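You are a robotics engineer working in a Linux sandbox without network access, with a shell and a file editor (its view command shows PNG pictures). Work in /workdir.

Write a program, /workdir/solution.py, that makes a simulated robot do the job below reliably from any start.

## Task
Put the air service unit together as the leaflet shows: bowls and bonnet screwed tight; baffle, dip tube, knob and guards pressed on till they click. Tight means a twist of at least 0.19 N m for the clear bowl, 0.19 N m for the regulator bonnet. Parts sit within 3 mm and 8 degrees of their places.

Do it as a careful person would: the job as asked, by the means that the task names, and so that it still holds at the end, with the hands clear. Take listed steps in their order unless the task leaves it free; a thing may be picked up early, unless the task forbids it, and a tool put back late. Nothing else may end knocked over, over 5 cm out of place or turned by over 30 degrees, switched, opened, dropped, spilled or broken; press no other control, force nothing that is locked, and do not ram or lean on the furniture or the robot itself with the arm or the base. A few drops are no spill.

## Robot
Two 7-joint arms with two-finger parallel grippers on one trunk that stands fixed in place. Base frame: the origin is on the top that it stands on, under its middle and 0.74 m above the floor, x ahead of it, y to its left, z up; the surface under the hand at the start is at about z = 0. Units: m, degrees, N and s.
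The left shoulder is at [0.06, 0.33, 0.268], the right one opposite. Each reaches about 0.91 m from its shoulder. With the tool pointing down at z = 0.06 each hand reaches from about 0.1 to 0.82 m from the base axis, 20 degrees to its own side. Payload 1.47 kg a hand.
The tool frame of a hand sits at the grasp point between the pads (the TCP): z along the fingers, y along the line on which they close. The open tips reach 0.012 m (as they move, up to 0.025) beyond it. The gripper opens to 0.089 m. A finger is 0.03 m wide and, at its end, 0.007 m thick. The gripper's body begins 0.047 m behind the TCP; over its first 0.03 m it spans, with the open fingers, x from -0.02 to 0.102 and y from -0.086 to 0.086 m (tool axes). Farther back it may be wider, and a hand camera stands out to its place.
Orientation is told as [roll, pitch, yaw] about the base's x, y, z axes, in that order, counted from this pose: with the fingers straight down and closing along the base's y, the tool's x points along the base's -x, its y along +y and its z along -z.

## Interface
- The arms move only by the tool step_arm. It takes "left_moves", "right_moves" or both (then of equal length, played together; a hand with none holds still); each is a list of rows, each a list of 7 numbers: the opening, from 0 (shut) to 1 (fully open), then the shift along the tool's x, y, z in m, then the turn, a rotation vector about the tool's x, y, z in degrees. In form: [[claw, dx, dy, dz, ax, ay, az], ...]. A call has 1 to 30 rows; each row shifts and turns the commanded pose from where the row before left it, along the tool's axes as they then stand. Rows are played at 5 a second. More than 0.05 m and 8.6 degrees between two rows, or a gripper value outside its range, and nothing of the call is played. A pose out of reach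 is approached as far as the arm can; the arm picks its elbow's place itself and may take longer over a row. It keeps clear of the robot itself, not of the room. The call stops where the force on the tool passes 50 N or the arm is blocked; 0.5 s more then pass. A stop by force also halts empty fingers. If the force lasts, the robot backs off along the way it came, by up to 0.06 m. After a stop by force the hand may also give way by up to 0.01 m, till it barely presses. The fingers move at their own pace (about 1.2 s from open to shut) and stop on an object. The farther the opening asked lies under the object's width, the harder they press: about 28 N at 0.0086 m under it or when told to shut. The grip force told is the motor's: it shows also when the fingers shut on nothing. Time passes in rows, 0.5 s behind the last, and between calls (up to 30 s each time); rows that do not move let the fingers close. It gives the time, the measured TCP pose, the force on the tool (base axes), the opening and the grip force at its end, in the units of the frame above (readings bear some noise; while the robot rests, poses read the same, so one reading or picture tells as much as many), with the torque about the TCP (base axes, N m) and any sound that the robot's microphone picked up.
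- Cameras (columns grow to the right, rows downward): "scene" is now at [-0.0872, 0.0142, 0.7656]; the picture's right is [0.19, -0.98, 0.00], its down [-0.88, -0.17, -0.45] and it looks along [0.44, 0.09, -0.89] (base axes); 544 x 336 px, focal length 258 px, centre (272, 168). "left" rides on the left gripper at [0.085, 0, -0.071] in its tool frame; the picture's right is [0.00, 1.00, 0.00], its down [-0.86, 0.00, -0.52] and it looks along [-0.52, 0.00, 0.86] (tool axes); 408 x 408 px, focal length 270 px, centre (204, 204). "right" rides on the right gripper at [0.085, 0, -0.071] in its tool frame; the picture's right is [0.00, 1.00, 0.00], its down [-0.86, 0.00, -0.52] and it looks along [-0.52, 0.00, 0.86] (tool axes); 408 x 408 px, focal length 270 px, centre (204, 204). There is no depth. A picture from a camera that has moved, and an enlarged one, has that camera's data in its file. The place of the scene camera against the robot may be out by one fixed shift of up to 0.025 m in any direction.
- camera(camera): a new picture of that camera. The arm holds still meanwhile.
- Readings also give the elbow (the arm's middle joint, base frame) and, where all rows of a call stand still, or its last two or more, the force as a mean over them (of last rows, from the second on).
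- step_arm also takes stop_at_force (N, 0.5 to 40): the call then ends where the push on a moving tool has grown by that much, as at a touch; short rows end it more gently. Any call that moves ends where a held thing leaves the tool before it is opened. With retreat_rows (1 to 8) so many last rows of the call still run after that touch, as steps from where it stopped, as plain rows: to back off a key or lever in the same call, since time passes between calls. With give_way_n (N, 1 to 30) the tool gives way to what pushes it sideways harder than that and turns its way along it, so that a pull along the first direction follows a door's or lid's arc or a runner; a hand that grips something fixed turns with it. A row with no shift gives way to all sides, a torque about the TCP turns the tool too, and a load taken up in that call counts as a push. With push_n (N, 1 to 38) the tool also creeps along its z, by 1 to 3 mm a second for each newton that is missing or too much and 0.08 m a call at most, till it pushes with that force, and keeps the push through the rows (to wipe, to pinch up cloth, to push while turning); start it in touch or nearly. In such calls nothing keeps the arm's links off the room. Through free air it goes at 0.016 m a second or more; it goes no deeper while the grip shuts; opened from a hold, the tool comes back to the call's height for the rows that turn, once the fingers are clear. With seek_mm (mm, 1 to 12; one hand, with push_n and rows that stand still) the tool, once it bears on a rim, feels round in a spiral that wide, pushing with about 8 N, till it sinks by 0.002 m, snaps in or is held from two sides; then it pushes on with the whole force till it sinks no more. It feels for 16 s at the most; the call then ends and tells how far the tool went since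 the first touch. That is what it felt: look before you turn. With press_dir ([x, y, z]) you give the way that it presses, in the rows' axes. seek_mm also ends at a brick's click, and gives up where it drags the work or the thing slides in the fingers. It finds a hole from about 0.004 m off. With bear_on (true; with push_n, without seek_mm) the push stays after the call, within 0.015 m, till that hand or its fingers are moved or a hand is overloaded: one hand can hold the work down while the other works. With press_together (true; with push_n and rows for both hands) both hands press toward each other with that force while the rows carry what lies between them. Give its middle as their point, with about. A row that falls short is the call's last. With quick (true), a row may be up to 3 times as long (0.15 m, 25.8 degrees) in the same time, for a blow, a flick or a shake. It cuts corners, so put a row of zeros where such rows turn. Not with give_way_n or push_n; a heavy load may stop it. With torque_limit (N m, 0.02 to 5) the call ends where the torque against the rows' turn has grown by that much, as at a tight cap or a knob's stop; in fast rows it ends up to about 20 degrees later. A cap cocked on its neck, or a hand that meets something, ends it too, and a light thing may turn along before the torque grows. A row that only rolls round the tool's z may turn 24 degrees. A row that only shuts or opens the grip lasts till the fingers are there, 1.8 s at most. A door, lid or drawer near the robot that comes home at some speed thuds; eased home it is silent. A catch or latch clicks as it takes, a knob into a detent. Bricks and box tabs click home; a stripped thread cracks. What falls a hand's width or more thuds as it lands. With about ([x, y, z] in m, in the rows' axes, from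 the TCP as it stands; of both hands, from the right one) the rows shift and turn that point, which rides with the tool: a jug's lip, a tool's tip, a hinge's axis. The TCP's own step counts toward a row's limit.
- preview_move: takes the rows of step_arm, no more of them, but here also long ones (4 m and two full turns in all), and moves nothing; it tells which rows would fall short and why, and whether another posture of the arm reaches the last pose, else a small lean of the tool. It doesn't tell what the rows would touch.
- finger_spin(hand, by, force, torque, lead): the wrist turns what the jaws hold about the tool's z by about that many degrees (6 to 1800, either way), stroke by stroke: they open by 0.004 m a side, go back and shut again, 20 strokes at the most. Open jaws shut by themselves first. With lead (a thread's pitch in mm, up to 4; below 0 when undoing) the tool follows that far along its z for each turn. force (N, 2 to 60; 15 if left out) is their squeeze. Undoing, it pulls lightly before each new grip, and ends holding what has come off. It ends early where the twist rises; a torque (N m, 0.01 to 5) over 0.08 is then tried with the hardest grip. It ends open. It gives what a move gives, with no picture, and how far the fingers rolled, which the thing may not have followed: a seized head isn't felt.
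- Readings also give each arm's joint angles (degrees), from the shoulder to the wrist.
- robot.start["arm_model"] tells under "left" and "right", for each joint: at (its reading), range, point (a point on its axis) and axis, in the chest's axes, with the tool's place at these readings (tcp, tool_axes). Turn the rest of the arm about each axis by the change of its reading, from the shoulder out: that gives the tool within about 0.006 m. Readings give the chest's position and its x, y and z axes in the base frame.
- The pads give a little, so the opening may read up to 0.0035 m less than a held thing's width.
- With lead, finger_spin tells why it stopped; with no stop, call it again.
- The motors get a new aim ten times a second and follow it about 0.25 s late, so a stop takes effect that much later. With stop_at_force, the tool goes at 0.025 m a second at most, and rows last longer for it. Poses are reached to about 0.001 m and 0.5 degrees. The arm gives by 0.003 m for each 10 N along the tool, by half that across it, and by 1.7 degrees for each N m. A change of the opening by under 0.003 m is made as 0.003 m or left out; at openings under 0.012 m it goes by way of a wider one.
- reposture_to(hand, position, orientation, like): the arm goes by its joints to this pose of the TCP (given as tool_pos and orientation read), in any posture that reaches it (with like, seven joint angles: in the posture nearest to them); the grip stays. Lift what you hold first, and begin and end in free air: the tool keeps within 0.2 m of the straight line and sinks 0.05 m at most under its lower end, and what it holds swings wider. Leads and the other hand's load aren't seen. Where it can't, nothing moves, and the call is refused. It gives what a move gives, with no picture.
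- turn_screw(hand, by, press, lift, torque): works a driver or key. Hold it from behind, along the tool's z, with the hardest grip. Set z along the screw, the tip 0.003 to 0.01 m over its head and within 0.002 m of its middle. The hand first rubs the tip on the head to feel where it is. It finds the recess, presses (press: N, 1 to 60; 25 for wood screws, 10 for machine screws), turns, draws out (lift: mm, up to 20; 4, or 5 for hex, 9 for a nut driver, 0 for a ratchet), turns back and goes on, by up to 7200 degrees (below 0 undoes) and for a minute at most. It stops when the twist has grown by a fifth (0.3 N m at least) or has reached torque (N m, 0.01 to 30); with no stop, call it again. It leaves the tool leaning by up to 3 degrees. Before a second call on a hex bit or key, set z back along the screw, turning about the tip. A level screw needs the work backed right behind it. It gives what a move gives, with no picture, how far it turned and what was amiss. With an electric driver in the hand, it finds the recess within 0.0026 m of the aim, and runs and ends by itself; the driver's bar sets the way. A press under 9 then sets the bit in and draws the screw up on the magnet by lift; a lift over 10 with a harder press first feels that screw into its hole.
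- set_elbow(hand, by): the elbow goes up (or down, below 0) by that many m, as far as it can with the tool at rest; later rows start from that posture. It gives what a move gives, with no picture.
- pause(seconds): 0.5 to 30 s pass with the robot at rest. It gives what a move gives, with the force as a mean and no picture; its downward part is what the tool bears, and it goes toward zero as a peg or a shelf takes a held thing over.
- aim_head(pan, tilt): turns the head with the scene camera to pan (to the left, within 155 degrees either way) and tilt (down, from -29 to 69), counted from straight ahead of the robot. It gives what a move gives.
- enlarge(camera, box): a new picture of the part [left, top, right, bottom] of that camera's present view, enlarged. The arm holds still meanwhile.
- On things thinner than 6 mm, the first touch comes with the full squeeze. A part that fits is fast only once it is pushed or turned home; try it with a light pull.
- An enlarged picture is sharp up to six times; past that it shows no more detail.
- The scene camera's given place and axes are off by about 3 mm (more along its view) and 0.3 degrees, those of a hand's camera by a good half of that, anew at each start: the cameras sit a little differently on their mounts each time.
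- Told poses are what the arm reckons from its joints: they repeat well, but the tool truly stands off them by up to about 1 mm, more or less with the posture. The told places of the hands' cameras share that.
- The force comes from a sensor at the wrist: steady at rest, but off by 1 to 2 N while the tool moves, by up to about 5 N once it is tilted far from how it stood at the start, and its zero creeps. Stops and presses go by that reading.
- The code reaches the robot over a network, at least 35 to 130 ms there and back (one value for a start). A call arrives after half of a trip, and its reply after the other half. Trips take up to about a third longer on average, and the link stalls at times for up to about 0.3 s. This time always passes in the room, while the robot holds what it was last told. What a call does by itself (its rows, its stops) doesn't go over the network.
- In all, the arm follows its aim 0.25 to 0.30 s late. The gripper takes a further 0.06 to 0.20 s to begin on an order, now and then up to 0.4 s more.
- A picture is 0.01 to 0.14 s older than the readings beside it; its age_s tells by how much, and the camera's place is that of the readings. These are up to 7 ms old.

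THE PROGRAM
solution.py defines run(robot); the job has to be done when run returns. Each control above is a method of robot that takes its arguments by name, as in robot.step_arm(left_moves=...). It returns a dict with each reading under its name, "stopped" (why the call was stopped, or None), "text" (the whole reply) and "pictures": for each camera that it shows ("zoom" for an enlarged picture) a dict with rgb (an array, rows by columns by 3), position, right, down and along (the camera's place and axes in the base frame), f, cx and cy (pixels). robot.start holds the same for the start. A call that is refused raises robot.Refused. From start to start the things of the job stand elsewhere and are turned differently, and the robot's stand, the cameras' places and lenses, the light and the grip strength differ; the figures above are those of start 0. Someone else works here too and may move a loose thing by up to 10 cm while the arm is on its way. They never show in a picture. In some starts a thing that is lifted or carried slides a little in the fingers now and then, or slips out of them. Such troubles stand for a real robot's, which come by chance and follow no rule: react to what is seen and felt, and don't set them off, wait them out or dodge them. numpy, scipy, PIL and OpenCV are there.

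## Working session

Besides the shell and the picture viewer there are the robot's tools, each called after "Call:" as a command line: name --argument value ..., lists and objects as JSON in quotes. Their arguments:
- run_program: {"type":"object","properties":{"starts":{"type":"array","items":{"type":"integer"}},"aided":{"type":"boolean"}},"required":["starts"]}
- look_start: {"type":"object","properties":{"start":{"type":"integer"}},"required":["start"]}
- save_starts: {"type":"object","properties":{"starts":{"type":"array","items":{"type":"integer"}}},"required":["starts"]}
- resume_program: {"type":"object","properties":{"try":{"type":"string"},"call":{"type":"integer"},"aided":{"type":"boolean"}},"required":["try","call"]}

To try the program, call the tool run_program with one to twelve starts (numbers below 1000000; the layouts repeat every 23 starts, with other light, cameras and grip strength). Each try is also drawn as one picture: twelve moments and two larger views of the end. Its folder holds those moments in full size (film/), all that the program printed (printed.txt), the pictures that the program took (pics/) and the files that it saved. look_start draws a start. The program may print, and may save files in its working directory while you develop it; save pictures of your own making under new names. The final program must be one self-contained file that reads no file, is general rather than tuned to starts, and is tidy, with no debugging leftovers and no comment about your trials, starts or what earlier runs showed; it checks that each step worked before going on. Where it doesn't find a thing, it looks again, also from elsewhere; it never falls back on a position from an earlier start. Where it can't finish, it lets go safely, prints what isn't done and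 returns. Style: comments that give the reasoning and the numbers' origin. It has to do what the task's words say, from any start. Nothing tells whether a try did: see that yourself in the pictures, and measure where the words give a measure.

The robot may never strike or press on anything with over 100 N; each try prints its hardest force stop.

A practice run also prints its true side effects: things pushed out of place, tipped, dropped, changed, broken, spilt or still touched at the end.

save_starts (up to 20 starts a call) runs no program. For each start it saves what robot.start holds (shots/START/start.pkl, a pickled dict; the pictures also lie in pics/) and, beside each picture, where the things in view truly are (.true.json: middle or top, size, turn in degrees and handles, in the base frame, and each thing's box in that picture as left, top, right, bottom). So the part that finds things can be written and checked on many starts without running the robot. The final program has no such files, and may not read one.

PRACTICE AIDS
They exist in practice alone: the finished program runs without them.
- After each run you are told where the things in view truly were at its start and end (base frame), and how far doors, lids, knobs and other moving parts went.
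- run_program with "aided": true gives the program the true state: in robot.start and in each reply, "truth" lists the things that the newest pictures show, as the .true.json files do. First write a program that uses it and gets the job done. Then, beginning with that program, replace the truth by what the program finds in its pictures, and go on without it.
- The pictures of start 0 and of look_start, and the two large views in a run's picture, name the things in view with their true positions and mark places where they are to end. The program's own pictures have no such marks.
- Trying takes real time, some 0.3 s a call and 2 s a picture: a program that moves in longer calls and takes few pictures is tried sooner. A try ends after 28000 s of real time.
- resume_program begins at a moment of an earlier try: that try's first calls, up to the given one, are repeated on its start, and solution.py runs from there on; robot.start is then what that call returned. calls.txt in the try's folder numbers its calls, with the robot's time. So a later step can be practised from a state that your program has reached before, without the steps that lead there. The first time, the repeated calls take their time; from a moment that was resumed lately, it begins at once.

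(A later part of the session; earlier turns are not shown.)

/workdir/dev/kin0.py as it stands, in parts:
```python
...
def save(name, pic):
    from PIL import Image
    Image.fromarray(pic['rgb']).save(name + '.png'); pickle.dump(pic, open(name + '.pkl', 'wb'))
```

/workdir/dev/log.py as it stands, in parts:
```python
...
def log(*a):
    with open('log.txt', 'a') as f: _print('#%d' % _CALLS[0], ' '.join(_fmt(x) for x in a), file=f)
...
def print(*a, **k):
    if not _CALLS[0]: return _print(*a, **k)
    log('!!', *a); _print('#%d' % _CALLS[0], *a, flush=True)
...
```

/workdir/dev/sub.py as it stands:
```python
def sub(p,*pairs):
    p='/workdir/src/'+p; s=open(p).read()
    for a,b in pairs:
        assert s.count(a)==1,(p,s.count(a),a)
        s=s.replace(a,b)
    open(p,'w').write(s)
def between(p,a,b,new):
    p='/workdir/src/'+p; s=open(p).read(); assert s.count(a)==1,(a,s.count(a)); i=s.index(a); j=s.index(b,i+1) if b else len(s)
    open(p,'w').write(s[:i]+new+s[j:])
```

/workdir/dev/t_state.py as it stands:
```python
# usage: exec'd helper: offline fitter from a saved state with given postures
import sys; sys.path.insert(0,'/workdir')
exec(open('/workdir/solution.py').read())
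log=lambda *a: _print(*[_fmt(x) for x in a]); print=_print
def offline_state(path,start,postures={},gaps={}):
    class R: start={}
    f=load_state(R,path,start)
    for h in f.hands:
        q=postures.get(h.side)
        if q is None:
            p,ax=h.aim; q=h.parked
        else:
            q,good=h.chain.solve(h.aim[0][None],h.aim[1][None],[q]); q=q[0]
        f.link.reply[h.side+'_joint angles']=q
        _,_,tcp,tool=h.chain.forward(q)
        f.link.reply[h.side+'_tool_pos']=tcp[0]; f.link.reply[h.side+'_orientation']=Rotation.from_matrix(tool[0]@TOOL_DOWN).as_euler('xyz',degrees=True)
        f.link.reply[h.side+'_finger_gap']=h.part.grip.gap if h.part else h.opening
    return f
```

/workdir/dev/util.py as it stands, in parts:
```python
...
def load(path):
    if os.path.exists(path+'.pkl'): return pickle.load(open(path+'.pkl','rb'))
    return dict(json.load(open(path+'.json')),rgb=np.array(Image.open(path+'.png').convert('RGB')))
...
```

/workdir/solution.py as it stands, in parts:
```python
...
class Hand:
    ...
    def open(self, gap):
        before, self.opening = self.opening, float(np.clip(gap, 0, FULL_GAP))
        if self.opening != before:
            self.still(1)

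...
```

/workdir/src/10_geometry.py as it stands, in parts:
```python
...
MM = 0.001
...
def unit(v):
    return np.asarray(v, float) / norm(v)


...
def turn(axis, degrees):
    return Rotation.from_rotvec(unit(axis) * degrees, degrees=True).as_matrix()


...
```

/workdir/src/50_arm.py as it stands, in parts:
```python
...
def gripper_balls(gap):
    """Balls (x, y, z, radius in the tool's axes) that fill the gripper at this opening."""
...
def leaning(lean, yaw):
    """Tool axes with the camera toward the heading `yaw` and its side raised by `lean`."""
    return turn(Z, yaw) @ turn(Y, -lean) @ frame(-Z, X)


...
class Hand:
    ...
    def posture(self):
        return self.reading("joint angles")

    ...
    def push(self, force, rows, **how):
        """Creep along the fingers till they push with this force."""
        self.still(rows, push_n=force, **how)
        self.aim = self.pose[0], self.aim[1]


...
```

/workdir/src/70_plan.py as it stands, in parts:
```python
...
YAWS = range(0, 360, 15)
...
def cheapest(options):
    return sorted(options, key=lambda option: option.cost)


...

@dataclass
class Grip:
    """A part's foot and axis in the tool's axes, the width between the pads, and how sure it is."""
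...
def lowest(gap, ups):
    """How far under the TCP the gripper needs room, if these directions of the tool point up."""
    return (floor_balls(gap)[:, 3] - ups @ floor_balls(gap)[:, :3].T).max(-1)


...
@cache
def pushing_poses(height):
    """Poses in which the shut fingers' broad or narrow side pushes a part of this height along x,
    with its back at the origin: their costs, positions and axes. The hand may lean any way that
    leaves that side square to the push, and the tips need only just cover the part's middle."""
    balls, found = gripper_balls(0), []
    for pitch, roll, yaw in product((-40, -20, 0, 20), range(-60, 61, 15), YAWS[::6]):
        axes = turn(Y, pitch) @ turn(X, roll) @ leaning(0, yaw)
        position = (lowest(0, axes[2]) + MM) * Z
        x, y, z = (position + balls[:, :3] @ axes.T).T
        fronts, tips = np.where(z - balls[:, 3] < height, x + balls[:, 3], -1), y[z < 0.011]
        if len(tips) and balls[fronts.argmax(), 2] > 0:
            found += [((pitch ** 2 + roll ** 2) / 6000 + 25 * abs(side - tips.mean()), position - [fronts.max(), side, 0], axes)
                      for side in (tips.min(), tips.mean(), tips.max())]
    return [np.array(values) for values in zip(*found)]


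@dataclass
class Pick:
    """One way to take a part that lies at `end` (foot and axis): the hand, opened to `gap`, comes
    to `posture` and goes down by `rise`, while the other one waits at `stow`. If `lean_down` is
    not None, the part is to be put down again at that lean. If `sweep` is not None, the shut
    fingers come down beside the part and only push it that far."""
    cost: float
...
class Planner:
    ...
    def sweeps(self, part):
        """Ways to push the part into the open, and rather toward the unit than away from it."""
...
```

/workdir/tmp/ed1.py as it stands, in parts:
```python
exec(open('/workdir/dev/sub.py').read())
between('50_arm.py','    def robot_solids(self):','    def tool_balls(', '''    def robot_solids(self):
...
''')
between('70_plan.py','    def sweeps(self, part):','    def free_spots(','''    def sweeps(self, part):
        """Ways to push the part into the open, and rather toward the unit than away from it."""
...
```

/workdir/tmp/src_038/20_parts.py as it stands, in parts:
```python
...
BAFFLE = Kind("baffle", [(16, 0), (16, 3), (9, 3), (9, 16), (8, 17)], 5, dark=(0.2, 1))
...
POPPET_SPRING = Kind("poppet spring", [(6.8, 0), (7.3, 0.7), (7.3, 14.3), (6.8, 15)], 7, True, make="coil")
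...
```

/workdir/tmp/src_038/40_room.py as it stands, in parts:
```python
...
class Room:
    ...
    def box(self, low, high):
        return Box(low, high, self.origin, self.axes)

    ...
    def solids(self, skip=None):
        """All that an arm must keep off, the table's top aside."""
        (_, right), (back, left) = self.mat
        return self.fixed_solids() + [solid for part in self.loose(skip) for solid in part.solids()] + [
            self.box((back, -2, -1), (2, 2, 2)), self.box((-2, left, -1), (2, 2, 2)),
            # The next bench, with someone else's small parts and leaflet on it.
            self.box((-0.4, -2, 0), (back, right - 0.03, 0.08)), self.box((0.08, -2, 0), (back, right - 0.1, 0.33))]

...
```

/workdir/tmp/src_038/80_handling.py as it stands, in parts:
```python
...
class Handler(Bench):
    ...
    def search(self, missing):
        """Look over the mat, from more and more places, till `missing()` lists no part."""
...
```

```bash
cd /workdir; grep -n -E "^#(45[5-9]|46[0-9]|47[0-5]) " runs/040_start69/log.txt | cut -c1-520; grep -E "^(46[0-9]|47[0-2]) " runs/040_start69/moves.txt | cut -c1-330; grep -E "^#[0-9]+ (unit|calibrate)" runs/040_start69/log.txt; ls runs/040_start69/state4*
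```

```text
168:#456 in hand spring button 1914 0.6864 0.4818 0.0000 25.6000 TRUE [-0.7, 0.3, -0.4] tilt 0/0
169:#458    ~ step_arm 605.9000 [0.3484, 0.1395, 0.1442] F [-0.3, 0.3, 0.1] gap 0.0256 row 13 (right hand): FORCE []
170:#458 lowered spring button [0.1301, -0.0227, 0.3414] [-0.3, 0.3, 0.1] [-0.05, -0.03, -0.02]
171:#462 sits spring button [0.06, 0.52, 1.04] 1.0000 TRUE [0.0282, -0.039] z[117.0, 128.0] tilt 0
172:#462 plan bonnet right 1.7606 60 -39 [29.51, 0.0, 50.71] 35.0000 49.0000 [0.0, 0.0, 0.09] None [-0.35, 29.46, 0.0, 139.55, -48.47, -52.33, 9.48] [-28.3, -24.0, -1.1, 111.9, -0.3, 92.0, -29.3]
173:#466    ~ reposture_to 620.8000 [0.6764, -0.2278, 0.4424] F [0.3, 2.8, -0.6] gap 0.0521 stopped (right hand): the force on the tool passed its limit at 50 N (the readings are from after the stop); the commanded pose is now the measured one ['stops so far: 1, the hardest at 50 N']
174:#466 !! bonnet: the right arm was stopped on its way
175:#466 plan bonnet right 1.9814 -30 69 [-46.47, 0.0, 32.1] 35.0000 49.0000 [0.0, 0.0, 0.09] None [54.43, 13.38, -35.0, 130.13, 61.96, 20.27, 103.48] [-28.3, -24.0, -1.1, 111.9, -0.3, 92.0, -29.3]
176:#467    ~ reposture_to 623.6000 [0.6865, -0.2361, 0.4497] F [0.6, 3.9, -0.5] gap 0.0521 stopped (right hand): the force on the tool passed its limit at 63 N (the readings are from after the stop); the commanded pose is now the measured one ['stops so far: 2, the hardest at 63 N']
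177:#467 !! bonnet: the right arm was stopped on its way
178:#467 plan bonnet right 2.5418 30 -49 [46.49, 0.0, 32.1] 35.0000 49.0000 [0.0, 0.0, 0.09] None [54.43, 13.38, -35.0, 130.12, 61.96, 20.27, -76.52] [-28.3, -24.0, -1.1, 111.9, -0.3, 92.0, -29.3]
179:#468    ~ reposture_to 626.6000 [0.682, -0.2306, 0.4009] F [1.3, -12.3, 12.8] gap 0.0552  ['stops so far: 2, the hardest at 63 N']
180:#468 !! bonnet: the right arm was stopped on its way
181:#468 plan bonnet right 0.8332 0 0 [-48.49, 0.0, 6.96] 35.0000 49.0000 [0.0, 0.0, 0.09] None [19.76, 20.94, 0.0, 107.4, 0.01, 51.66, 156.94] [-28.3, -24.0, -1.1, 111.9, -0.3, 92.0, -29.3]
182:#469    ~ reposture_to 635.8000 [0.6806, -0.2022, 0.3357] F [0.6, 2.2, -0.3] gap 0.0531  ['stops so far: 2, the hardest at 63 N']
183:#470    ~ reposture_to 637.3000 [0.6673, -0.1793, 0.2739] F [0.5, 1.7, -0.1] gap 0.0531  ['stops so far: 2, the hardest at 63 N']
184:#471    ~ reposture_to 638.8000 [0.6436, -0.1624, 0.2167] F [0.3, 0.8, -0.5] gap 0.0531  ['stops so far: 2, the hardest at 63 N']
185:#472    ~ reposture_to 640.4000 [0.6121, -0.1507, 0.1661] F [-0.1, 1.0, -0.3] gap 0.0531  ['stops so far: 2, the hardest at 63 N']
186:#473    ~ reposture_to 641.9000 [0.5743, -0.1443, 0.1242] F [0.1, 0.8, -0.6] gap 0.0531  ['stops so far: 2, the hardest at 63 N']
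187:#475 second look [0.5822, -0.1376, 0.0216] 0.0455 0.0000 0.9246 bonnet [0.6096, -0.1113, 0.0275] [-0.7238, -0.6721, -0.1564]
464 right 618.0 [57.5, 17.7, 1.1, 102.3, -0.2, 59.8, -61.6] [34.34, 2.84, -1.93, 110.84, -8.45, 29.4, -29.9] [34.2, 2.8, -1.8, 110.8, -8.6, 29.4, -30.1] None
465 right 619.5 [34.2, 2.8, -1.8, 110.8, -8.6, 29.4, -30.1] [11.17, -12.01, -4.96, 119.38, -16.7, -0.99, 1.81] [13.5, -12.1, -7.7, 119.3, -20.4, -1.1, 5.1] None
466 right 620.8 [13.5, -12.1, -7.7, 119.3, -20.4, -1.1, 5.1] [5.41, 8.73, -2.48, 129.47, -32.58, -26.66, 5.65] [7.8, -3.4, -3.0, 123.6, -24.2, -11.8, 4.0] stopped (right hand): the force on the tool passed its limit at 50 N (the readings are from after the stop); the commanded pose is now the measured one
467 right 623.6 [7.8, -3.4, -3.0, 123.6, -24.2, -11.8, 4.0] [23.34, 2.19, -13.67, 125.78, 4.52, -1.11, 37.16] [8.6, -2.7, -2.0, 121.5, -11.0, -8.3, 19.9] stopped (right hand): the force on the tool passed its limit at 63 N (the readings are from after the stop); the commanded pose is now the measured one
468 right 626.6 [8.6, -2.7, -2.0, 121.5, -11.0, -8.3, 19.9] [24.12, -1.27, -12.44, 122.59, 7.27, -0.44, -6.97] [18.2, -1.8, -8.4, 122.5, 5.5, -1.8, -5.6] None
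469 right 635.8 [18.2, -1.8, -8.4, 122.5, 5.5, -1.8, -5.6] [18.51, 2.75, -6.72, 119.48, 4.4, 8.89, 26.91] [19.2, 2.8, -7.3, 119.6, 5.1, 8.4, 26.3] None
470 right 637.3 [19.2, 2.8, -7.3, 119.6, 5.1, 8.4, 26.3] [18.83, 7.3, -5.04, 116.46, 3.3, 19.58, 59.41] [22.8, 7.4, -9.0, 116.4, 4.5, 19.5, 58.4] None
471 right 638.8 [22.8, 7.4, -9.0, 116.4, 4.5, 19.5, 58.4] [19.14, 11.84, -3.36, 113.44, 2.2, 30.28, 91.92] [21.1, 11.8, -5.5, 113.5, 3.2, 30.2, 91.0] None
472 right 640.4 [21.1, 11.8, -5.5, 113.5, 3.2, 30.2, 91.0] [19.45, 16.39, -1.68, 110.42, 1.1, 40.97, 124.43] [19.6, 16.3, -1.8, 110.5, 1.4, 40.8, 124.0] None
#1 unit 0.8402 [0.3606, 0.1356, -0.0077] [1.0, 0.0, 0.0] 0.8567 [0.169, 0.022, 0.0] [1.0, 0.0, 0.0] 0.4849
#37 calibrate left 14 [0.13, -1.12, -1.45] [0.0701, 0.0293, 0.0966] [348.16, 140.56, -0.08] [1.0, -0.0001, 0.0] 0.5099
#79 calibrate right 14 [1.02, -2.23, -3.45] [0.0836, -0.1901, 0.1363] [347.97, 140.04, -0.24] [1.0, 0.0001, 0.0] 0.3895
runs/040_start69/state410.pkl
runs/040_start69/state416.pkl
runs/040_start69/state434.pkl
runs/040_start69/state440.pkl
runs/040_start69/state456.pkl
runs/040_start69/state462.pkl
runs/040_start69/state466.pkl
runs/040_start69/state467.pkl
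runs/040_start69/state468.pkl
```

```bash
cd /workdir; ls runs/040_start69 | grep -v -E "^(b|k|s)[0-9]+|^state"; ls runs/040_start69/film; ls runs/040_start69/pics | wc -l
```

```text
calls.txt
film
film.png
log.txt
moves.txt
pics
printed.txt
solution.py
00_0s.png
01_47s.png
02_92s.png
03_135s.png
04_223s.png
05_347s.png
06_532s.png
07_696s.png
08_913s.png
09_1068s.png
10_1394s.png
11_1647s.png
642
```

View /workdir/runs/040_start69/film.png

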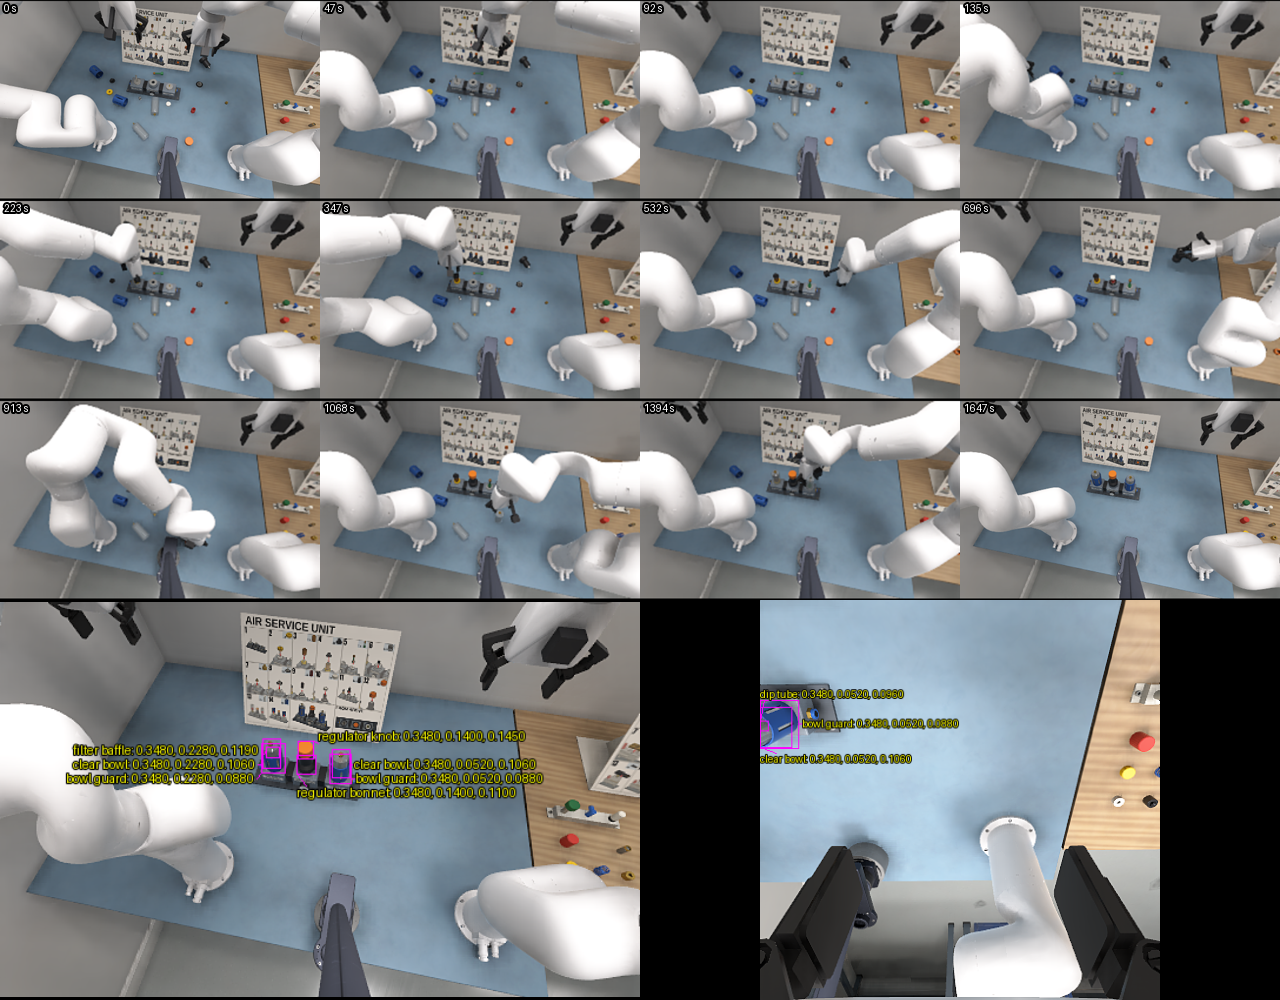

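```bash
cd /workdir; cat build.sh; cat > dev/e18.py <<'EOF'
def run(robot):
    from PIL import Image
    out = []
    for pan, tilt in ((0, 25), (-35, 25), (35, 25), (0, 0), (-80, 30), (80, 30), (150, 40), (-150, 40)):
        robot.aim_head(pan=pan, tilt=tilt)
        p = robot.camera(camera="scene")["pictures"]["scene"]
        out.append(p)
    pickle.dump(out, open('wall.pkl', 'wb'))
EOF
./build.sh dev/log.py dev/e18.py; tail -5 solution.py
```

```text
#!/bin/bash
# ./build.sh final            -> stand-alone program
# ./build.sh dev/log.py ...   -> with logging and extras
cd /workdir
if [ "$1" = final ]; then cat src/*.py | grep -v '#DEV$' | grep -vE '^\s*(log|keep|keep_blob|truth|save_state)\(' > solution.py
else cat src/*.py "$@" > solution.py; fi
python3 -m py_compile solution.py && wc -l solution.py
2375 solution.py
    for pan, tilt in ((0, 25), (-35, 25), (35, 25), (0, 0), (-80, 30), (80, 30), (150, 40), (-150, 40)):
        robot.aim_head(pan=pan, tilt=tilt)
        p = robot.camera(camera="scene")["pictures"]["scene"]
        out.append(p)
    pickle.dump(out, open('wall.pkl', 'wb'))
```

Call:
run_program --starts '[69,55,64]' --aided true

```text
start 69: the program ran to its end; ended at 19 s after 16 calls; force stops 0; side effects: none; picture: runs/041_start69/film.png
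truly, at the start (base frame, m): swirl ring middle [0.286, 0.38, 0.005], turned 99.0 degrees; filter element middle [0.205, 0.468, 0.017], turned 115.0 degrees; poppet spring middle [0.278, 0.201, 0.008], turned -73.0 degrees; brass poppet middle [0.34, -0.265, 0.009], turned -104.0 degrees; regulator diaphragm middle [0.434, -0.113, 0.01], turned 49.0 degrees; main spring middle [0.255, -0.09, 0.018], turned 69.0 degrees; spring button middle [0.274, 0.043, 0.006], turned -44.0 degrees; filter baffle middle [0.364, 0.392, 0.009], turned 163.0 degrees; clear bowl middle [0.235, 0.109, 0.022], turned -171.0 degrees; bowl guard middle [0.394, 0.494, 0.026], turned -119.0 degrees; clear bowl middle [0.101, 0.158, 0.022], turned 54.0 degrees; bowl guard middle [0.237, 0.297, 0.026], turned -9.0 degrees; regulator bonnet middle [0.582, -0.138, 0.021], turned -88.0 degrees; regulator knob middle [0.094, -0.085, 0.011], turned -171.0 degrees; dip tube middle [0.462, 0.136, 0.009], turned 97.0 degrees; leaflet middle [0.61, 0.165, 0.133], turned -90.0 degrees
truly, at the end (base frame, m): swirl ring middle [0.286, 0.38, 0.005], turned 99.0 degrees; filter element middle [0.205, 0.468, 0.017], turned 115.0 degrees; poppet spring middle [0.278, 0.201, 0.008], turned -73.0 degrees; brass poppet middle [0.34, -0.265, 0.009], turned -104.0 degrees; regulator diaphragm middle [0.434, -0.113, 0.01], turned 49.0 degrees; main spring middle [0.255, -0.09, 0.018], turned 69.0 degrees; spring button middle [0.274, 0.043, 0.006], turned -44.0 degrees; filter baffle middle [0.364, 0.392, 0.009], turned 163.0 degrees; clear bowl middle [0.235, 0.109, 0.022], turned -171.0 degrees; bowl guard middle [0.394, 0.494, 0.026], turned -119.0 degrees; bowl guard middle [0.237, 0.297, 0.026],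 turned -9.0 degrees; regulator bonnet middle [0.582, -0.138, 0.021], turned -88.0 degrees; dip tube middle [0.462, 0.136, 0.009], turned 97.0 degrees; leaflet middle [0.61, 0.165, 0.133], turned -90.0 degrees

start 55: the program ran to its end; ended at 19 s after 16 calls; force stops 0; side effects: none; picture: runs/041_start55/film.png
truly, at the start (base frame, m): swirl ring middle [0.247, 0.387, 0.005], turned 82.0 degrees; filter element middle [0.422, 0.127, 0.017], turned -119.0 degrees; brass poppet middle [0.376, -0.236, 0.009], turned -131.0 degrees; regulator diaphragm middle [0.102, -0.017, 0.01], turned -156.0 degrees; main spring middle [0.185, -0.367, 0.018], turned -32.0 degrees; spring button middle [0.303, -0.201, 0.006], turned -10.0 degrees; filter baffle middle [0.186, 0.349, 0.009], turned -69.0 degrees; clear bowl middle [0.361, 0.221, 0.022], turned 51.0 degrees; bowl guard middle [0.265, 0.268, 0.026], turned 99.0 degrees; clear bowl middle [0.403, -0.147, 0.022], turned 24.0 degrees; bowl guard middle [0.104, 0.199, 0.026], turned -39.0 degrees; regulator bonnet middle [0.358, -0.366, 0.021], turned 96.0 degrees; regulator knob middle [0.199, -0.438, 0.011], turned -170.0 degrees; dip tube middle [0.185, -0.065, 0.009], turned -91.0 degrees; leaflet middle [0.572, -0.021, 0.133], turned -90.0 degrees
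truly, at the end (base frame, m): swirl ring middle [0.247, 0.387, 0.005], turned 82.0 degrees; filter element middle [0.422, 0.127, 0.017], turned -119.0 degrees; brass poppet middle [0.376, -0.236, 0.009], turned -131.0 degrees; spring button middle [0.303, -0.201, 0.006], turned -10.0 degrees; clear bowl middle [0.361, 0.221, 0.022], turned 51.0 degrees; bowl guard middle [0.265, 0.268, 0.026], turned 99.0 degrees; clear bowl middle [0.403, -0.147, 0.022], turned 24.0 degrees; regulator bonnet middle [0.358, -0.366, 0.021], turned 96.0 degrees; leaflet middle [0.572, -0.021, 0.133], turned -90.0 degrees

start 64: the program ran to its end; ended at 18 s after 16 calls; force stops 0; side effects: none; picture: runs/041_start64/film.png
truly, at the start (base frame, m): swirl ring middle [0.065, 0.091, 0.005], turned -4.0 degrees; filter element middle [0.463, 0.451, 0.017], turned -109.0 degrees; regulator diaphragm middle [0.434, 0.088, 0.01], turned -45.0 degrees; main spring middle [0.438, -0.319, 0.018], turned 111.0 degrees; spring button middle [0.172, -0.245, 0.006], turned -60.0 degrees; filter baffle middle [0.142, 0.262, 0.009], turned 32.0 degrees; clear bowl middle [0.36, 0.099, 0.022], turned 91.0 degrees; bowl guard middle [0.422, 0.288, 0.026], turned -177.0 degrees; clear bowl middle [0.444, -0.19, 0.022], turned -73.0 degrees; bowl guard middle [0.219, 0.379, 0.026], turned -3.0 degrees; regulator bonnet middle [0.254, -0.29, 0.021], turned 6.0 degrees; regulator knob middle [0.369, -0.031, 0.011], turned 2.0 degrees; dip tube middle [0.431, -0.073, 0.009], turned -64.0 degrees; leaflet middle [0.577, 0.09, 0.133], turned -90.0 degrees
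truly, at the end (base frame, m): filter element middle [0.463, 0.451, 0.017], turned -109.0 degrees; regulator diaphragm middle [0.434, 0.088, 0.01], turned -45.0 degrees; main spring middle [0.438, -0.319, 0.018], turned 111.0 degrees; clear bowl middle [0.36, 0.099, 0.022], turned 91.0 degrees; bowl guard middle [0.422, 0.288, 0.026], turned -177.0 degrees; clear bowl middle [0.444, -0.19, 0.022], turned -73.0 degrees; bowl guard middle [0.219, 0.379, 0.026], turned -3.0 degrees; regulator bonnet middle [0.254, -0.29, 0.021], turned 6.0 degrees; regulator knob middle [0.369, -0.031, 0.011], turned 2.0 degrees; dip tube middle [0.431, -0.073, 0.009], turned -64.0 degrees; leaflet middle [0.577, 0.09, 0.133], turned -90.0 degrees
```

```bash
cd /workdir; cat > tmp/w.py <<'EOF'
import pickle, numpy as np
from PIL import Image
rows=[]
for s in (69,):
    ps=pickle.load(open(f'runs/041_start{s}/wall.pkl','rb'))
    ims=[p['rgb'] for p in ps]
    rows=[np.hstack(ims[i:i+2]) for i in range(0,8,2)]
Image.fromarray(np.vstack(rows).astype(np.uint8)).save('tmp/wall.png')
EOF
python3 tmp/w.py
```

```text
(no output)
```

View /workdir/tmp/wall.png

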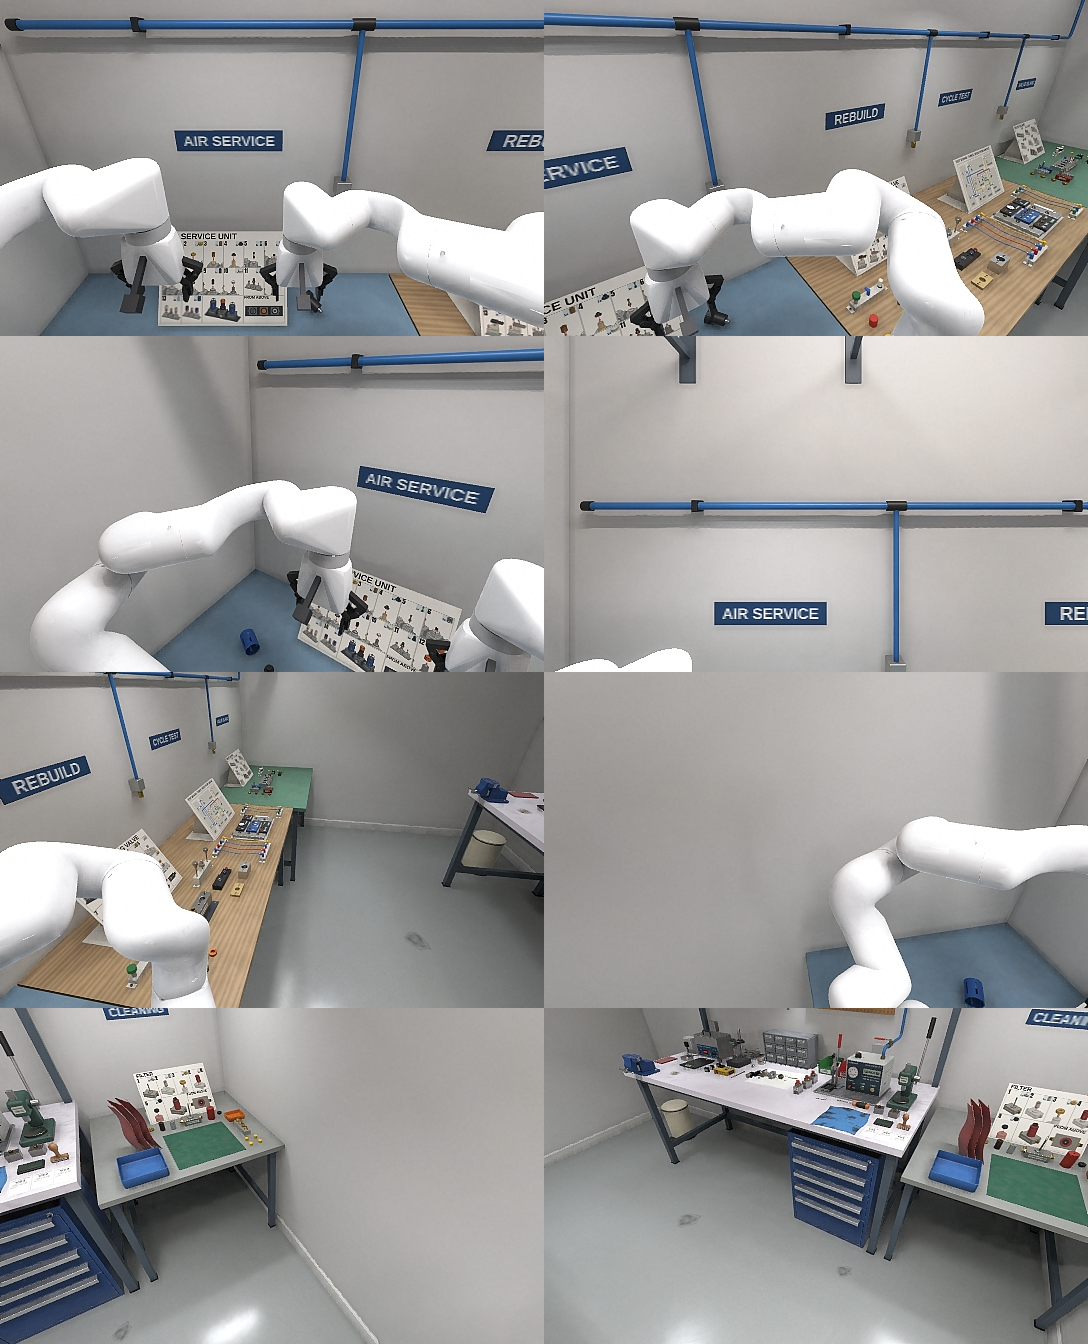

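```bash
cd /workdir; cat > tmp/w.py <<'EOF'
import pickle, numpy as np, cv2, re
from PIL import Image
rows=[]
org={}
for s in (69,55,64):
    t=open(f'runs/040_start{s}/log.txt').read()
    m=re.search(r'calibrate \w+ \d+ \[.*?\] \[.*?\] \[(.*?)\]',t); o=np.array(eval(m.group(1)))/1000
    ps=pickle.load(open(f'runs/041_start{s}/wall.pkl','rb'))
    p=ps[0]
    # rectify on the plane x = o.x+0.39-0.03
    ys=np.arange(0.7,-0.9,-0.003); zs=np.arange(1.0,0.0,-0.003)
    P=np.stack(np.broadcast_arrays(o[0]+0.36,o[1]+ys[None,:],zs[:,None]),-1)
    best=np.zeros(P.shape,np.uint8)
    for p in (ps[3],ps[1],ps[0]):
        d=P-np.array(p['position']); z=d@np.array(p['along'])
        u=d@np.array(p['right'])/z*p['f']+p['cx']-.5; v=d@np.array(p['down'])/z*p['f']+p['cy']-.5
        im=cv2.remap(np.array(p['rgb'],np.uint8),u.astype(np.float32),v.astype(np.float32),cv2.INTER_CUBIC)
        ok=(u>0)&(u<543)&(v>0)&(v<335)&(z>0); best[ok]=im[ok]
    for zz in np.arange(0,1,0.1): best[int((1-zz)/0.003)-1,::4]=(255,0,0)
    for yy in np.arange(-0.8,0.7,0.1): best[::4,int((0.7-yy)/0.003)]=(255,0,0) if abs(yy)>0.01 else (0,255,0)
    rows.append(best); print(s,o)
Image.fromarray(np.vstack(rows)).save('tmp/wall.png')
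EOF
python3 tmp/w.py
```

```text
69 [ 3.4816e-01  1.4056e-01 -8.0000e-05]
55 [ 0.29783 -0.00994 -0.0005 ]
64 [2.9833e-01 9.0260e-02 1.1000e-04]
```

View /workdir/tmp/wall.png

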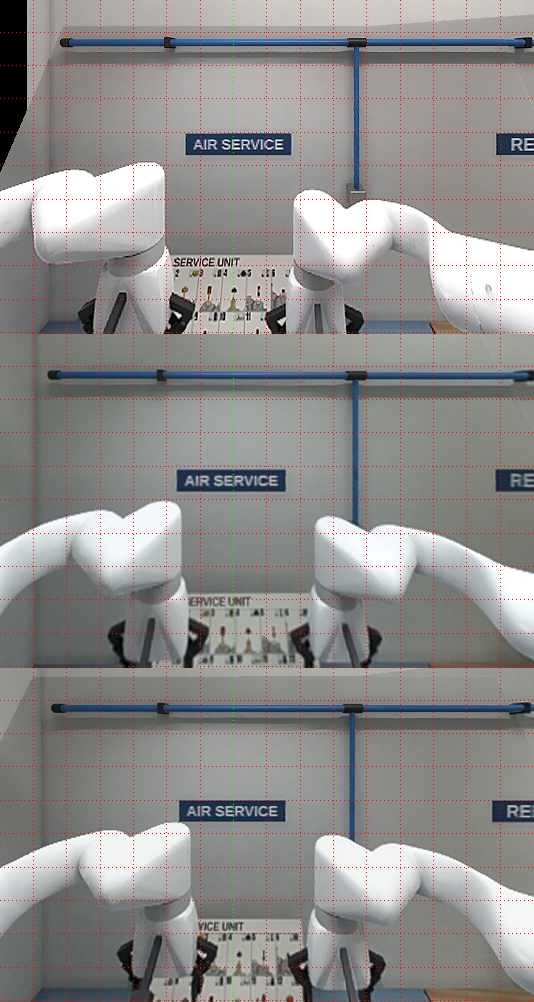

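```bash
cd /workdir; cat > tmp/w2.py <<'EOF'
import pickle, numpy as np, cv2
from PIL import Image
ps=pickle.load(open('runs/041_start69/wall.pkl','rb'))
p=ps[4]; im=np.array(p['rgb'],np.uint8)
crop=im[80:150,110:180]; Image.fromarray(cv2.resize(crop,None,fx=10,fy=10,interpolation=cv2.INTER_CUBIC)).save('tmp/wall.png')
def ray(p,u,v): return np.array(p['along'])+np.array(p['right'])*(u-p['cx'])/p['f']+np.array(p['down'])*(v-p['cy'])/p['f']
for u,v in ((138,108),(139,127),(130,112),(146,112)):
    r=ray(p,u,v); e=np.array(p['position'])
    print(u,v,[ (e+r*(x-e[0])/r[0]).round(3) for x in (0.738,0.71,0.68)])
EOF
python3 tmp/w2.py
```

```text
138 108 [array([ 0.738, -1.269,  0.414]), array([ 0.71 , -1.232,  0.427]), array([ 0.68 , -1.192,  0.441])]
139 127 [array([ 0.738, -1.24 ,  0.325]), array([ 0.71 , -1.204,  0.341]), array([ 0.68 , -1.165,  0.358])]
130 112 [array([ 0.738, -1.206,  0.414]), array([ 0.71 , -1.171,  0.427]), array([ 0.68 , -1.133,  0.441])]
146 112 [array([ 0.738, -1.322,  0.376]), array([ 0.71 , -1.283,  0.391]), array([ 0.68 , -1.242,  0.406])]
```

View /workdir/tmp/wall.png

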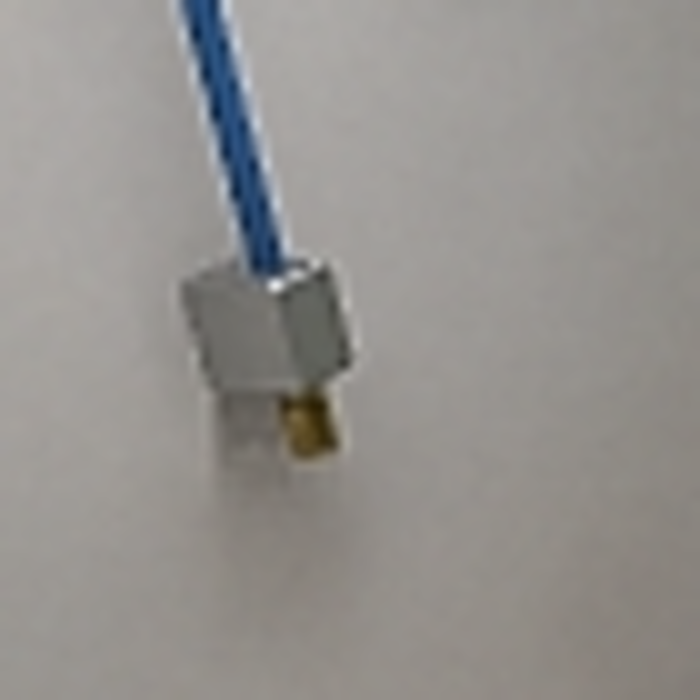

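```bash
cd /workdir
cp -r src tmp/src_040
cat > tmp/p.py <<'EOF'
exec(open('/workdir/dev/sub.py').read())
sub('40_room.py',('''            # The next bench, with''','''            # The air main along the far wall, and the pipe that drops from it to a coupling.
            self.box((back - 0.08, -2, 0.82), (back, left, 0.92)), self.box((back - 0.08, -0.41, 0.32), (back, -0.31, 0.9)),
            # The next bench, with'''))
between('70_plan.py','@cache\ndef pushing_poses','@dataclass\nclass Pick','''@cache
def pushing_poses(height):
    """Poses in which the shut fingers' broad or narrow side pushes a part of this height along x,
    with its back at the origin: their costs, positions and axes. The hand may lean any way that
    leaves that side square to the push. A part that is met high up may topple, and one that is met
    within 8 mm of the fingers' edge may slip round it."""
    balls, found = gripper_balls(0), []
    for pitch, roll, yaw in product((-40, -20, 0, 20), range(-60, 61, 15), YAWS[::6]):
        axes = turn(Y, pitch) @ turn(X, roll) @ leaning(0, yaw)
        position = (lowest(0, axes[2]) + MM) * Z
        x, y, z = (position + balls[:, :3] @ axes.T).T
        fronts = np.where(z - balls[:, 3] < height, x + balls[:, 3], -1)
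        touching = fronts > fronts.max() - MM
        if balls[fronts.argmax(), 2] > 0:
            left, right = y[touching].max(), y[touching].min()
            cost = (pitch ** 2 + roll ** 2) / 6000 + 2 * (z[touching].min() > 0.011)
            found += [(cost + 250 * max(0, 0.008 - min(left - side, side - right)), position - [fronts.max(), side, 0], axes)
                      for side in np.linspace(right, left, 2 + round((left - right) / 0.004))]
    return [np.array(values) for values in zip(*found)]


''')
EOF
python3 tmp/p.py; ./build.sh dev/log.py
cat > tmp/t.py <<'EOF'
exec(open('/workdir/dev/t_sweep.py').read().split("if __name__")[0])
c,p,a=pushing_poses(0.02); print(len(c))
import glob
print(sorted(glob.glob('runs/040_start80/state*'))[-14:])
EOF
python3 tmp/t.py; grep -n -E "plan poppet spring|swept" runs/040_start80/log.txt runs/040_start34/log.txt runs/040_start79/log.txt| cut -c1-300
```

```text
2373 solution.py
372
['runs/040_start80/state450.pkl', 'runs/040_start80/state453.pkl', 'runs/040_start80/state456.pkl', 'runs/040_start80/state460.pkl', 'runs/040_start80/state463.pkl', 'runs/040_start80/state466.pkl', 'runs/040_start80/state469.pkl', 'runs/040_start80/state473.pkl', 'runs/040_start80/state476.pkl', 'runs/040_start80/state479.pkl', 'runs/040_start80/state482.pkl', 'runs/040_start80/state486.pkl', 'runs/040_start80/state491.pkl', 'runs/040_start80/state495.pkl']
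runs/040_start80/log.txt:115:#331 plan poppet spring right 0.5774 0 None [37.02, 1.67, 23.79] 0 0 [0.0119, 0.0349, 0.0821] [0.12, 0.0, 0.0] [84.69, -10.64, 0.0, 155.6, 10.21, 82.71, 70.59] [-21.6, -27.7, -0.6, 114.7, 0.0, 93.2, -22.2]
runs/040_start80/log.txt:119:#345 swept poppet spring [0.12, 0.0, 0.0] [0.1381, -0.2307, 0.0269] [-0.7, 1.0, -0.2]
runs/040_start34/log.txt:121:#367 plan poppet spring right 0.5918 0 None [37.02, 1.67, 23.79] 0 0 [0.0119, 0.0349, 0.0821] [0.12, 0.0, 0.0] [84.97, -10.67, 0.0, 155.61, 10.39, 82.7, 70.73] [-21.6, -28.2, -0.2, 115.2, -0.1, 92.8, -21.7]
runs/040_start34/log.txt:125:#381 swept poppet spring [0.12, 0.0, 0.0] [0.1376, -0.2303, 0.0266] [0.4, -0.5, 0.2]
runs/040_start79/log.txt:86:#261 plan poppet spring left 5.4791 45 45 [-12.35, 0.0, 30.93] 14.6000 22.6000 [0.0, 0.0, 0.09] None [68.8, 34.04, 0.0, 96.23, 56.09, 57.36, -116.42] [-0.2, -32.2, 0.0, 117.9, 0.0, 94.3, 0.0]
runs/040_start79/log.txt:92:#279 plan poppet spring left 5.8731 60 60 [-16.43, 0.0, 26.92] 14.6000 22.6000 [0.0, 0.0, 0.09] None [62.9, 64.25, 0.0, 49.89, 51.29, 98.96, -124.68] [-0.2, -32.2, 0.0, 117.9, 0.0, 94.3, 0.0]
runs/040_start79/log.txt:95:#283 plan poppet spring left 0.2389 0 None [-31.24, -4.24, 29.7] 0 0 [0.0333, 0.0089, 0.0831] [-0.0207, 0.0773, 0.0] [63.73, 51.92, 0.0, 67.36, 45.37, 76.99, -28.6] [57.55, -9.74, -50.0, 84.53, -7.6, 101.66, 6.43]
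runs/040_start79/log.txt:98:#298 swept poppet spring [-0.0207, 0.0773, 0.0] [0.1455, -0.2423, 0.0246] [0.5, 0.0, 0.6]
runs/040_start79/log.txt:100:#306 plan poppet spring left 1.6005 -30 -30 [15.25, 0.0, 27.23] 14.6000 28.6000 [0.0, 0.0, 0.09] None [81.3, 14.81, 0.0, 124.37, 49.1, 24.44, 98.81] [57.55, -9.74, -50.0, 84.53, -7.6, 101.66, 6.43]
runs/040_start79/log.txt:110:#331 plan poppet spring left 0.0873 0 None [0.0, 0.0, 32.67] 14.6000 28.6000 [0.0, 0.0, 0.09] None [72.94, 8.15, 0.0, 125.62, -0.0, 46.23, 42.93] [57.55, -9.74, -50.0, 84.53, -7.6, 101.66, 6.43]
```

```bash
cd /workdir; cat > tmp/t.py <<'EOF'
exec(open('/workdir/dev/t_sweep.py').read().split("if __name__")[0])
import glob
for path,lay,kind,base in (('040_start80/state331',11,POPPET_SPRING,None),('040_start80/state331',11,POPPET_SPRING,[0.072,-0.259,0]),('040_start79/state283',10,POPPET_SPRING,None),('038_start55/state213',9,BAFFLE,None)):
    fs=sorted(glob.glob('runs/'+path.split('/')[0]+'/state*'))
    n=int(path[-3:]); p=[x for x in fs if int(x[-7:-4])<=n][-1][5:-4]
    f=offline_state(p,lay)
    part=next(p for p in f.room.parts if p.kind is kind)
    if base: part.base=np.array(base)
    if part.base is None: part.base,part.axis=np.array([0.0012,0.073,0.0155]),unit([0.7637,-0.4432,-0.4695])
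    print(p,part.base,part.axis)
    for k in range(3):
        t=time.time(); ps=cheapest(f.planner.sweeps(part))
        if not ps: print('none'); break
        q=ps[0]; print('  ',q.hand.side,'%.2f'%q.cost,q.sweep.round(3),'z',q.axes[:,2].round(2),'x',q.axes[:,0].round(2),q.position().round(4),q.posture.round(),'%.1fs'%(time.time()-t))
        f.planner.failures.append(q)
EOF
python3 tmp/t.py; grep -n -E "^#(2[6-9][0-9]|30[0-9]) " runs/040_start79/log.txt | cut -c1-330
```

```text
040_start80/state331 [ 4.80273636e-02 -2.50117778e-01  1.17961196e-16] [0. 0. 1.]
none
040_start80/state331 [ 0.072 -0.259  0.   ] [0. 0. 1.]
none
040_start79/state283 [ 1.40182105e-01 -2.94163286e-01  6.93889390e-18] [0. 0. 1.]
   left 1.01 [-0.021  0.077  0.   ] z [-0.68 -0.18 -0.71] x [ 0.26 -0.97  0.  ] [ 0.1593 -0.3214  0.024 ] [ 64.  52.   0.  68.  46.  76. -28.] 1.1s
   right 1.06 [-0.021  0.077  0.   ] z [-0.68 -0.18 -0.71] x [-0.26  0.97  0.  ] [ 0.1593 -0.3214  0.024 ] [ 12. -12.   0. 156.  -2.  81. -92.] 1.1s
   left 1.20 [ 0.04  -0.069  0.   ] z [-0.61 -0.35 -0.71] x [ 0.5  -0.87  0.  ] [ 0.1344 -0.2614  0.024 ] [ 66.  30.   0. 105.  57.  57. -32.] 0.9s
038_start55/state213 [0.0012 0.073  0.0155] [ 0.76366404 -0.44317913 -0.46947789]
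   right 7.23 [-0.077  0.021  0.   ] z [-0.62 -0.57 -0.54] x [ 0.74 -0.2  -0.64] [0.0439 0.073  0.0475] [ 73.  39.   0.  87.  26. 105.  65.] 1.2s
   right 8.23 [-0.077  0.021  0.   ] z [-0.62 -0.57 -0.54] x [ 0.74 -0.2  -0.64] [0.0439 0.073  0.0475] [ 73.  39.   0.  87.  26. 105.  65.] 1.2s
   right 9.23 [-0.077  0.021  0.   ] z [-0.62 -0.57 -0.54] x [ 0.74 -0.2  -0.64] [0.0439 0.073  0.0475] [ 73.  39.   0.  87.  26. 105.  65.] 1.2s
85:#261 sits dip tube [0.4997, 0.2444, -0.5659] 0.9024 TRUE [-0.0266, 0.4218] z[66.0, 126.0] tilt 0
86:#261 plan poppet spring left 5.4791 45 45 [-12.35, 0.0, 30.93] 14.6000 22.6000 [0.0, 0.0, 0.09] None [68.8, 34.04, 0.0, 96.23, 56.09, 57.36, -116.42] [-0.2, -32.2, 0.0, 117.9, 0.0, 94.3, 0.0]
87:#270 second look [0.1399, -0.2947, 0.0075] 0.0105 0.0000 0.9506 poppet spring [0.1395, -0.293, 0.0] [0.0, 0.0, 1.0]
88:#271 measure poppet spring [-0.33, 1.7, 0.0] 0.0000 0.8407 [139.54, -292.97, 0.0]
89:#272    ~ step_arm 297.2000 [0.1514, -0.287, 0.1047] F [0.7, 0.2, 0.7] gap 0.0220  ["left hand out of reach, approached as far as the arm can: row 5 (row 5: the arm would meet the robot's body; short by 0.005 m and 0.0 degrees)"]
90:#273 !! poppet spring: the hand was held up on its way to the poppet spring
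91:#279 identify [0.1393, -0.2944, 0.01] 0.0129 0.0000 0.8825 poppet spring [0.1402, -0.2942, 0.0] [0.0, 0.0, 1.0]
92:#279 plan poppet spring left 5.8731 60 60 [-16.43, 0.0, 26.92] 14.6000 22.6000 [0.0, 0.0, 0.09] None [62.9, 64.25, 0.0, 49.89, 51.29, 98.96, -124.68] [-0.2, -32.2, 0.0, 117.9, 0.0, 94.3, 0.0]
93:#283 REFUSED reposture_to was refused: it found no way there; nothing moved [0.1553, -0.2942, 0.1177] [0.0, 60.0, -0.0] [62.9, 64.25, 0.0, 49.89, 51.29, 98.96, -124.68]
94:#283 !! poppet spring: the robot won't move its left arm that way
95:#283 plan poppet spring left 0.2389 0 None [-31.24, -4.24, 29.7] 0 0 [0.0333, 0.0089, 0.0831] [-0.0207, 0.0773, 0.0] [63.73, 51.92, 0.0, 67.36, 45.37, 76.99, -28.6] [57.55, -9.74, -50.0, 84.53, -7.6, 101.66, 6.43]
96:#294 second look [0.1402, -0.2942, 0.0075] 0.0105 0.0000 0.8689 poppet spring [0.1406, -0.294, 0.0] [0.0, 0.0, 1.0]
97:#295 measure poppet spring [0.1705, 0.443, 0.0] 0.0000 0.7219 [140.35, -293.72, 0.0]
98:#298 swept poppet spring [-0.0207, 0.0773, 0.0] [0.1455, -0.2423, 0.0246] [0.5, 0.0, 0.6]
99:#306 identify [0.1196, -0.2272, 0.01] 0.0132 0.0000 0.8986 poppet spring [0.1198, -0.2271, 0.0] [0.0, 0.0, 1.0]
100:#306 plan poppet spring left 1.6005 -30 -30 [15.25, 0.0, 27.23] 14.6000 28.6000 [0.0, 0.0, 0.09] None [81.3, 14.81, 0.0, 124.37, 49.1, 24.44, 98.81] [57.55, -9.74, -50.0, 84.53, -7.6, 101.66, 6.43]
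```

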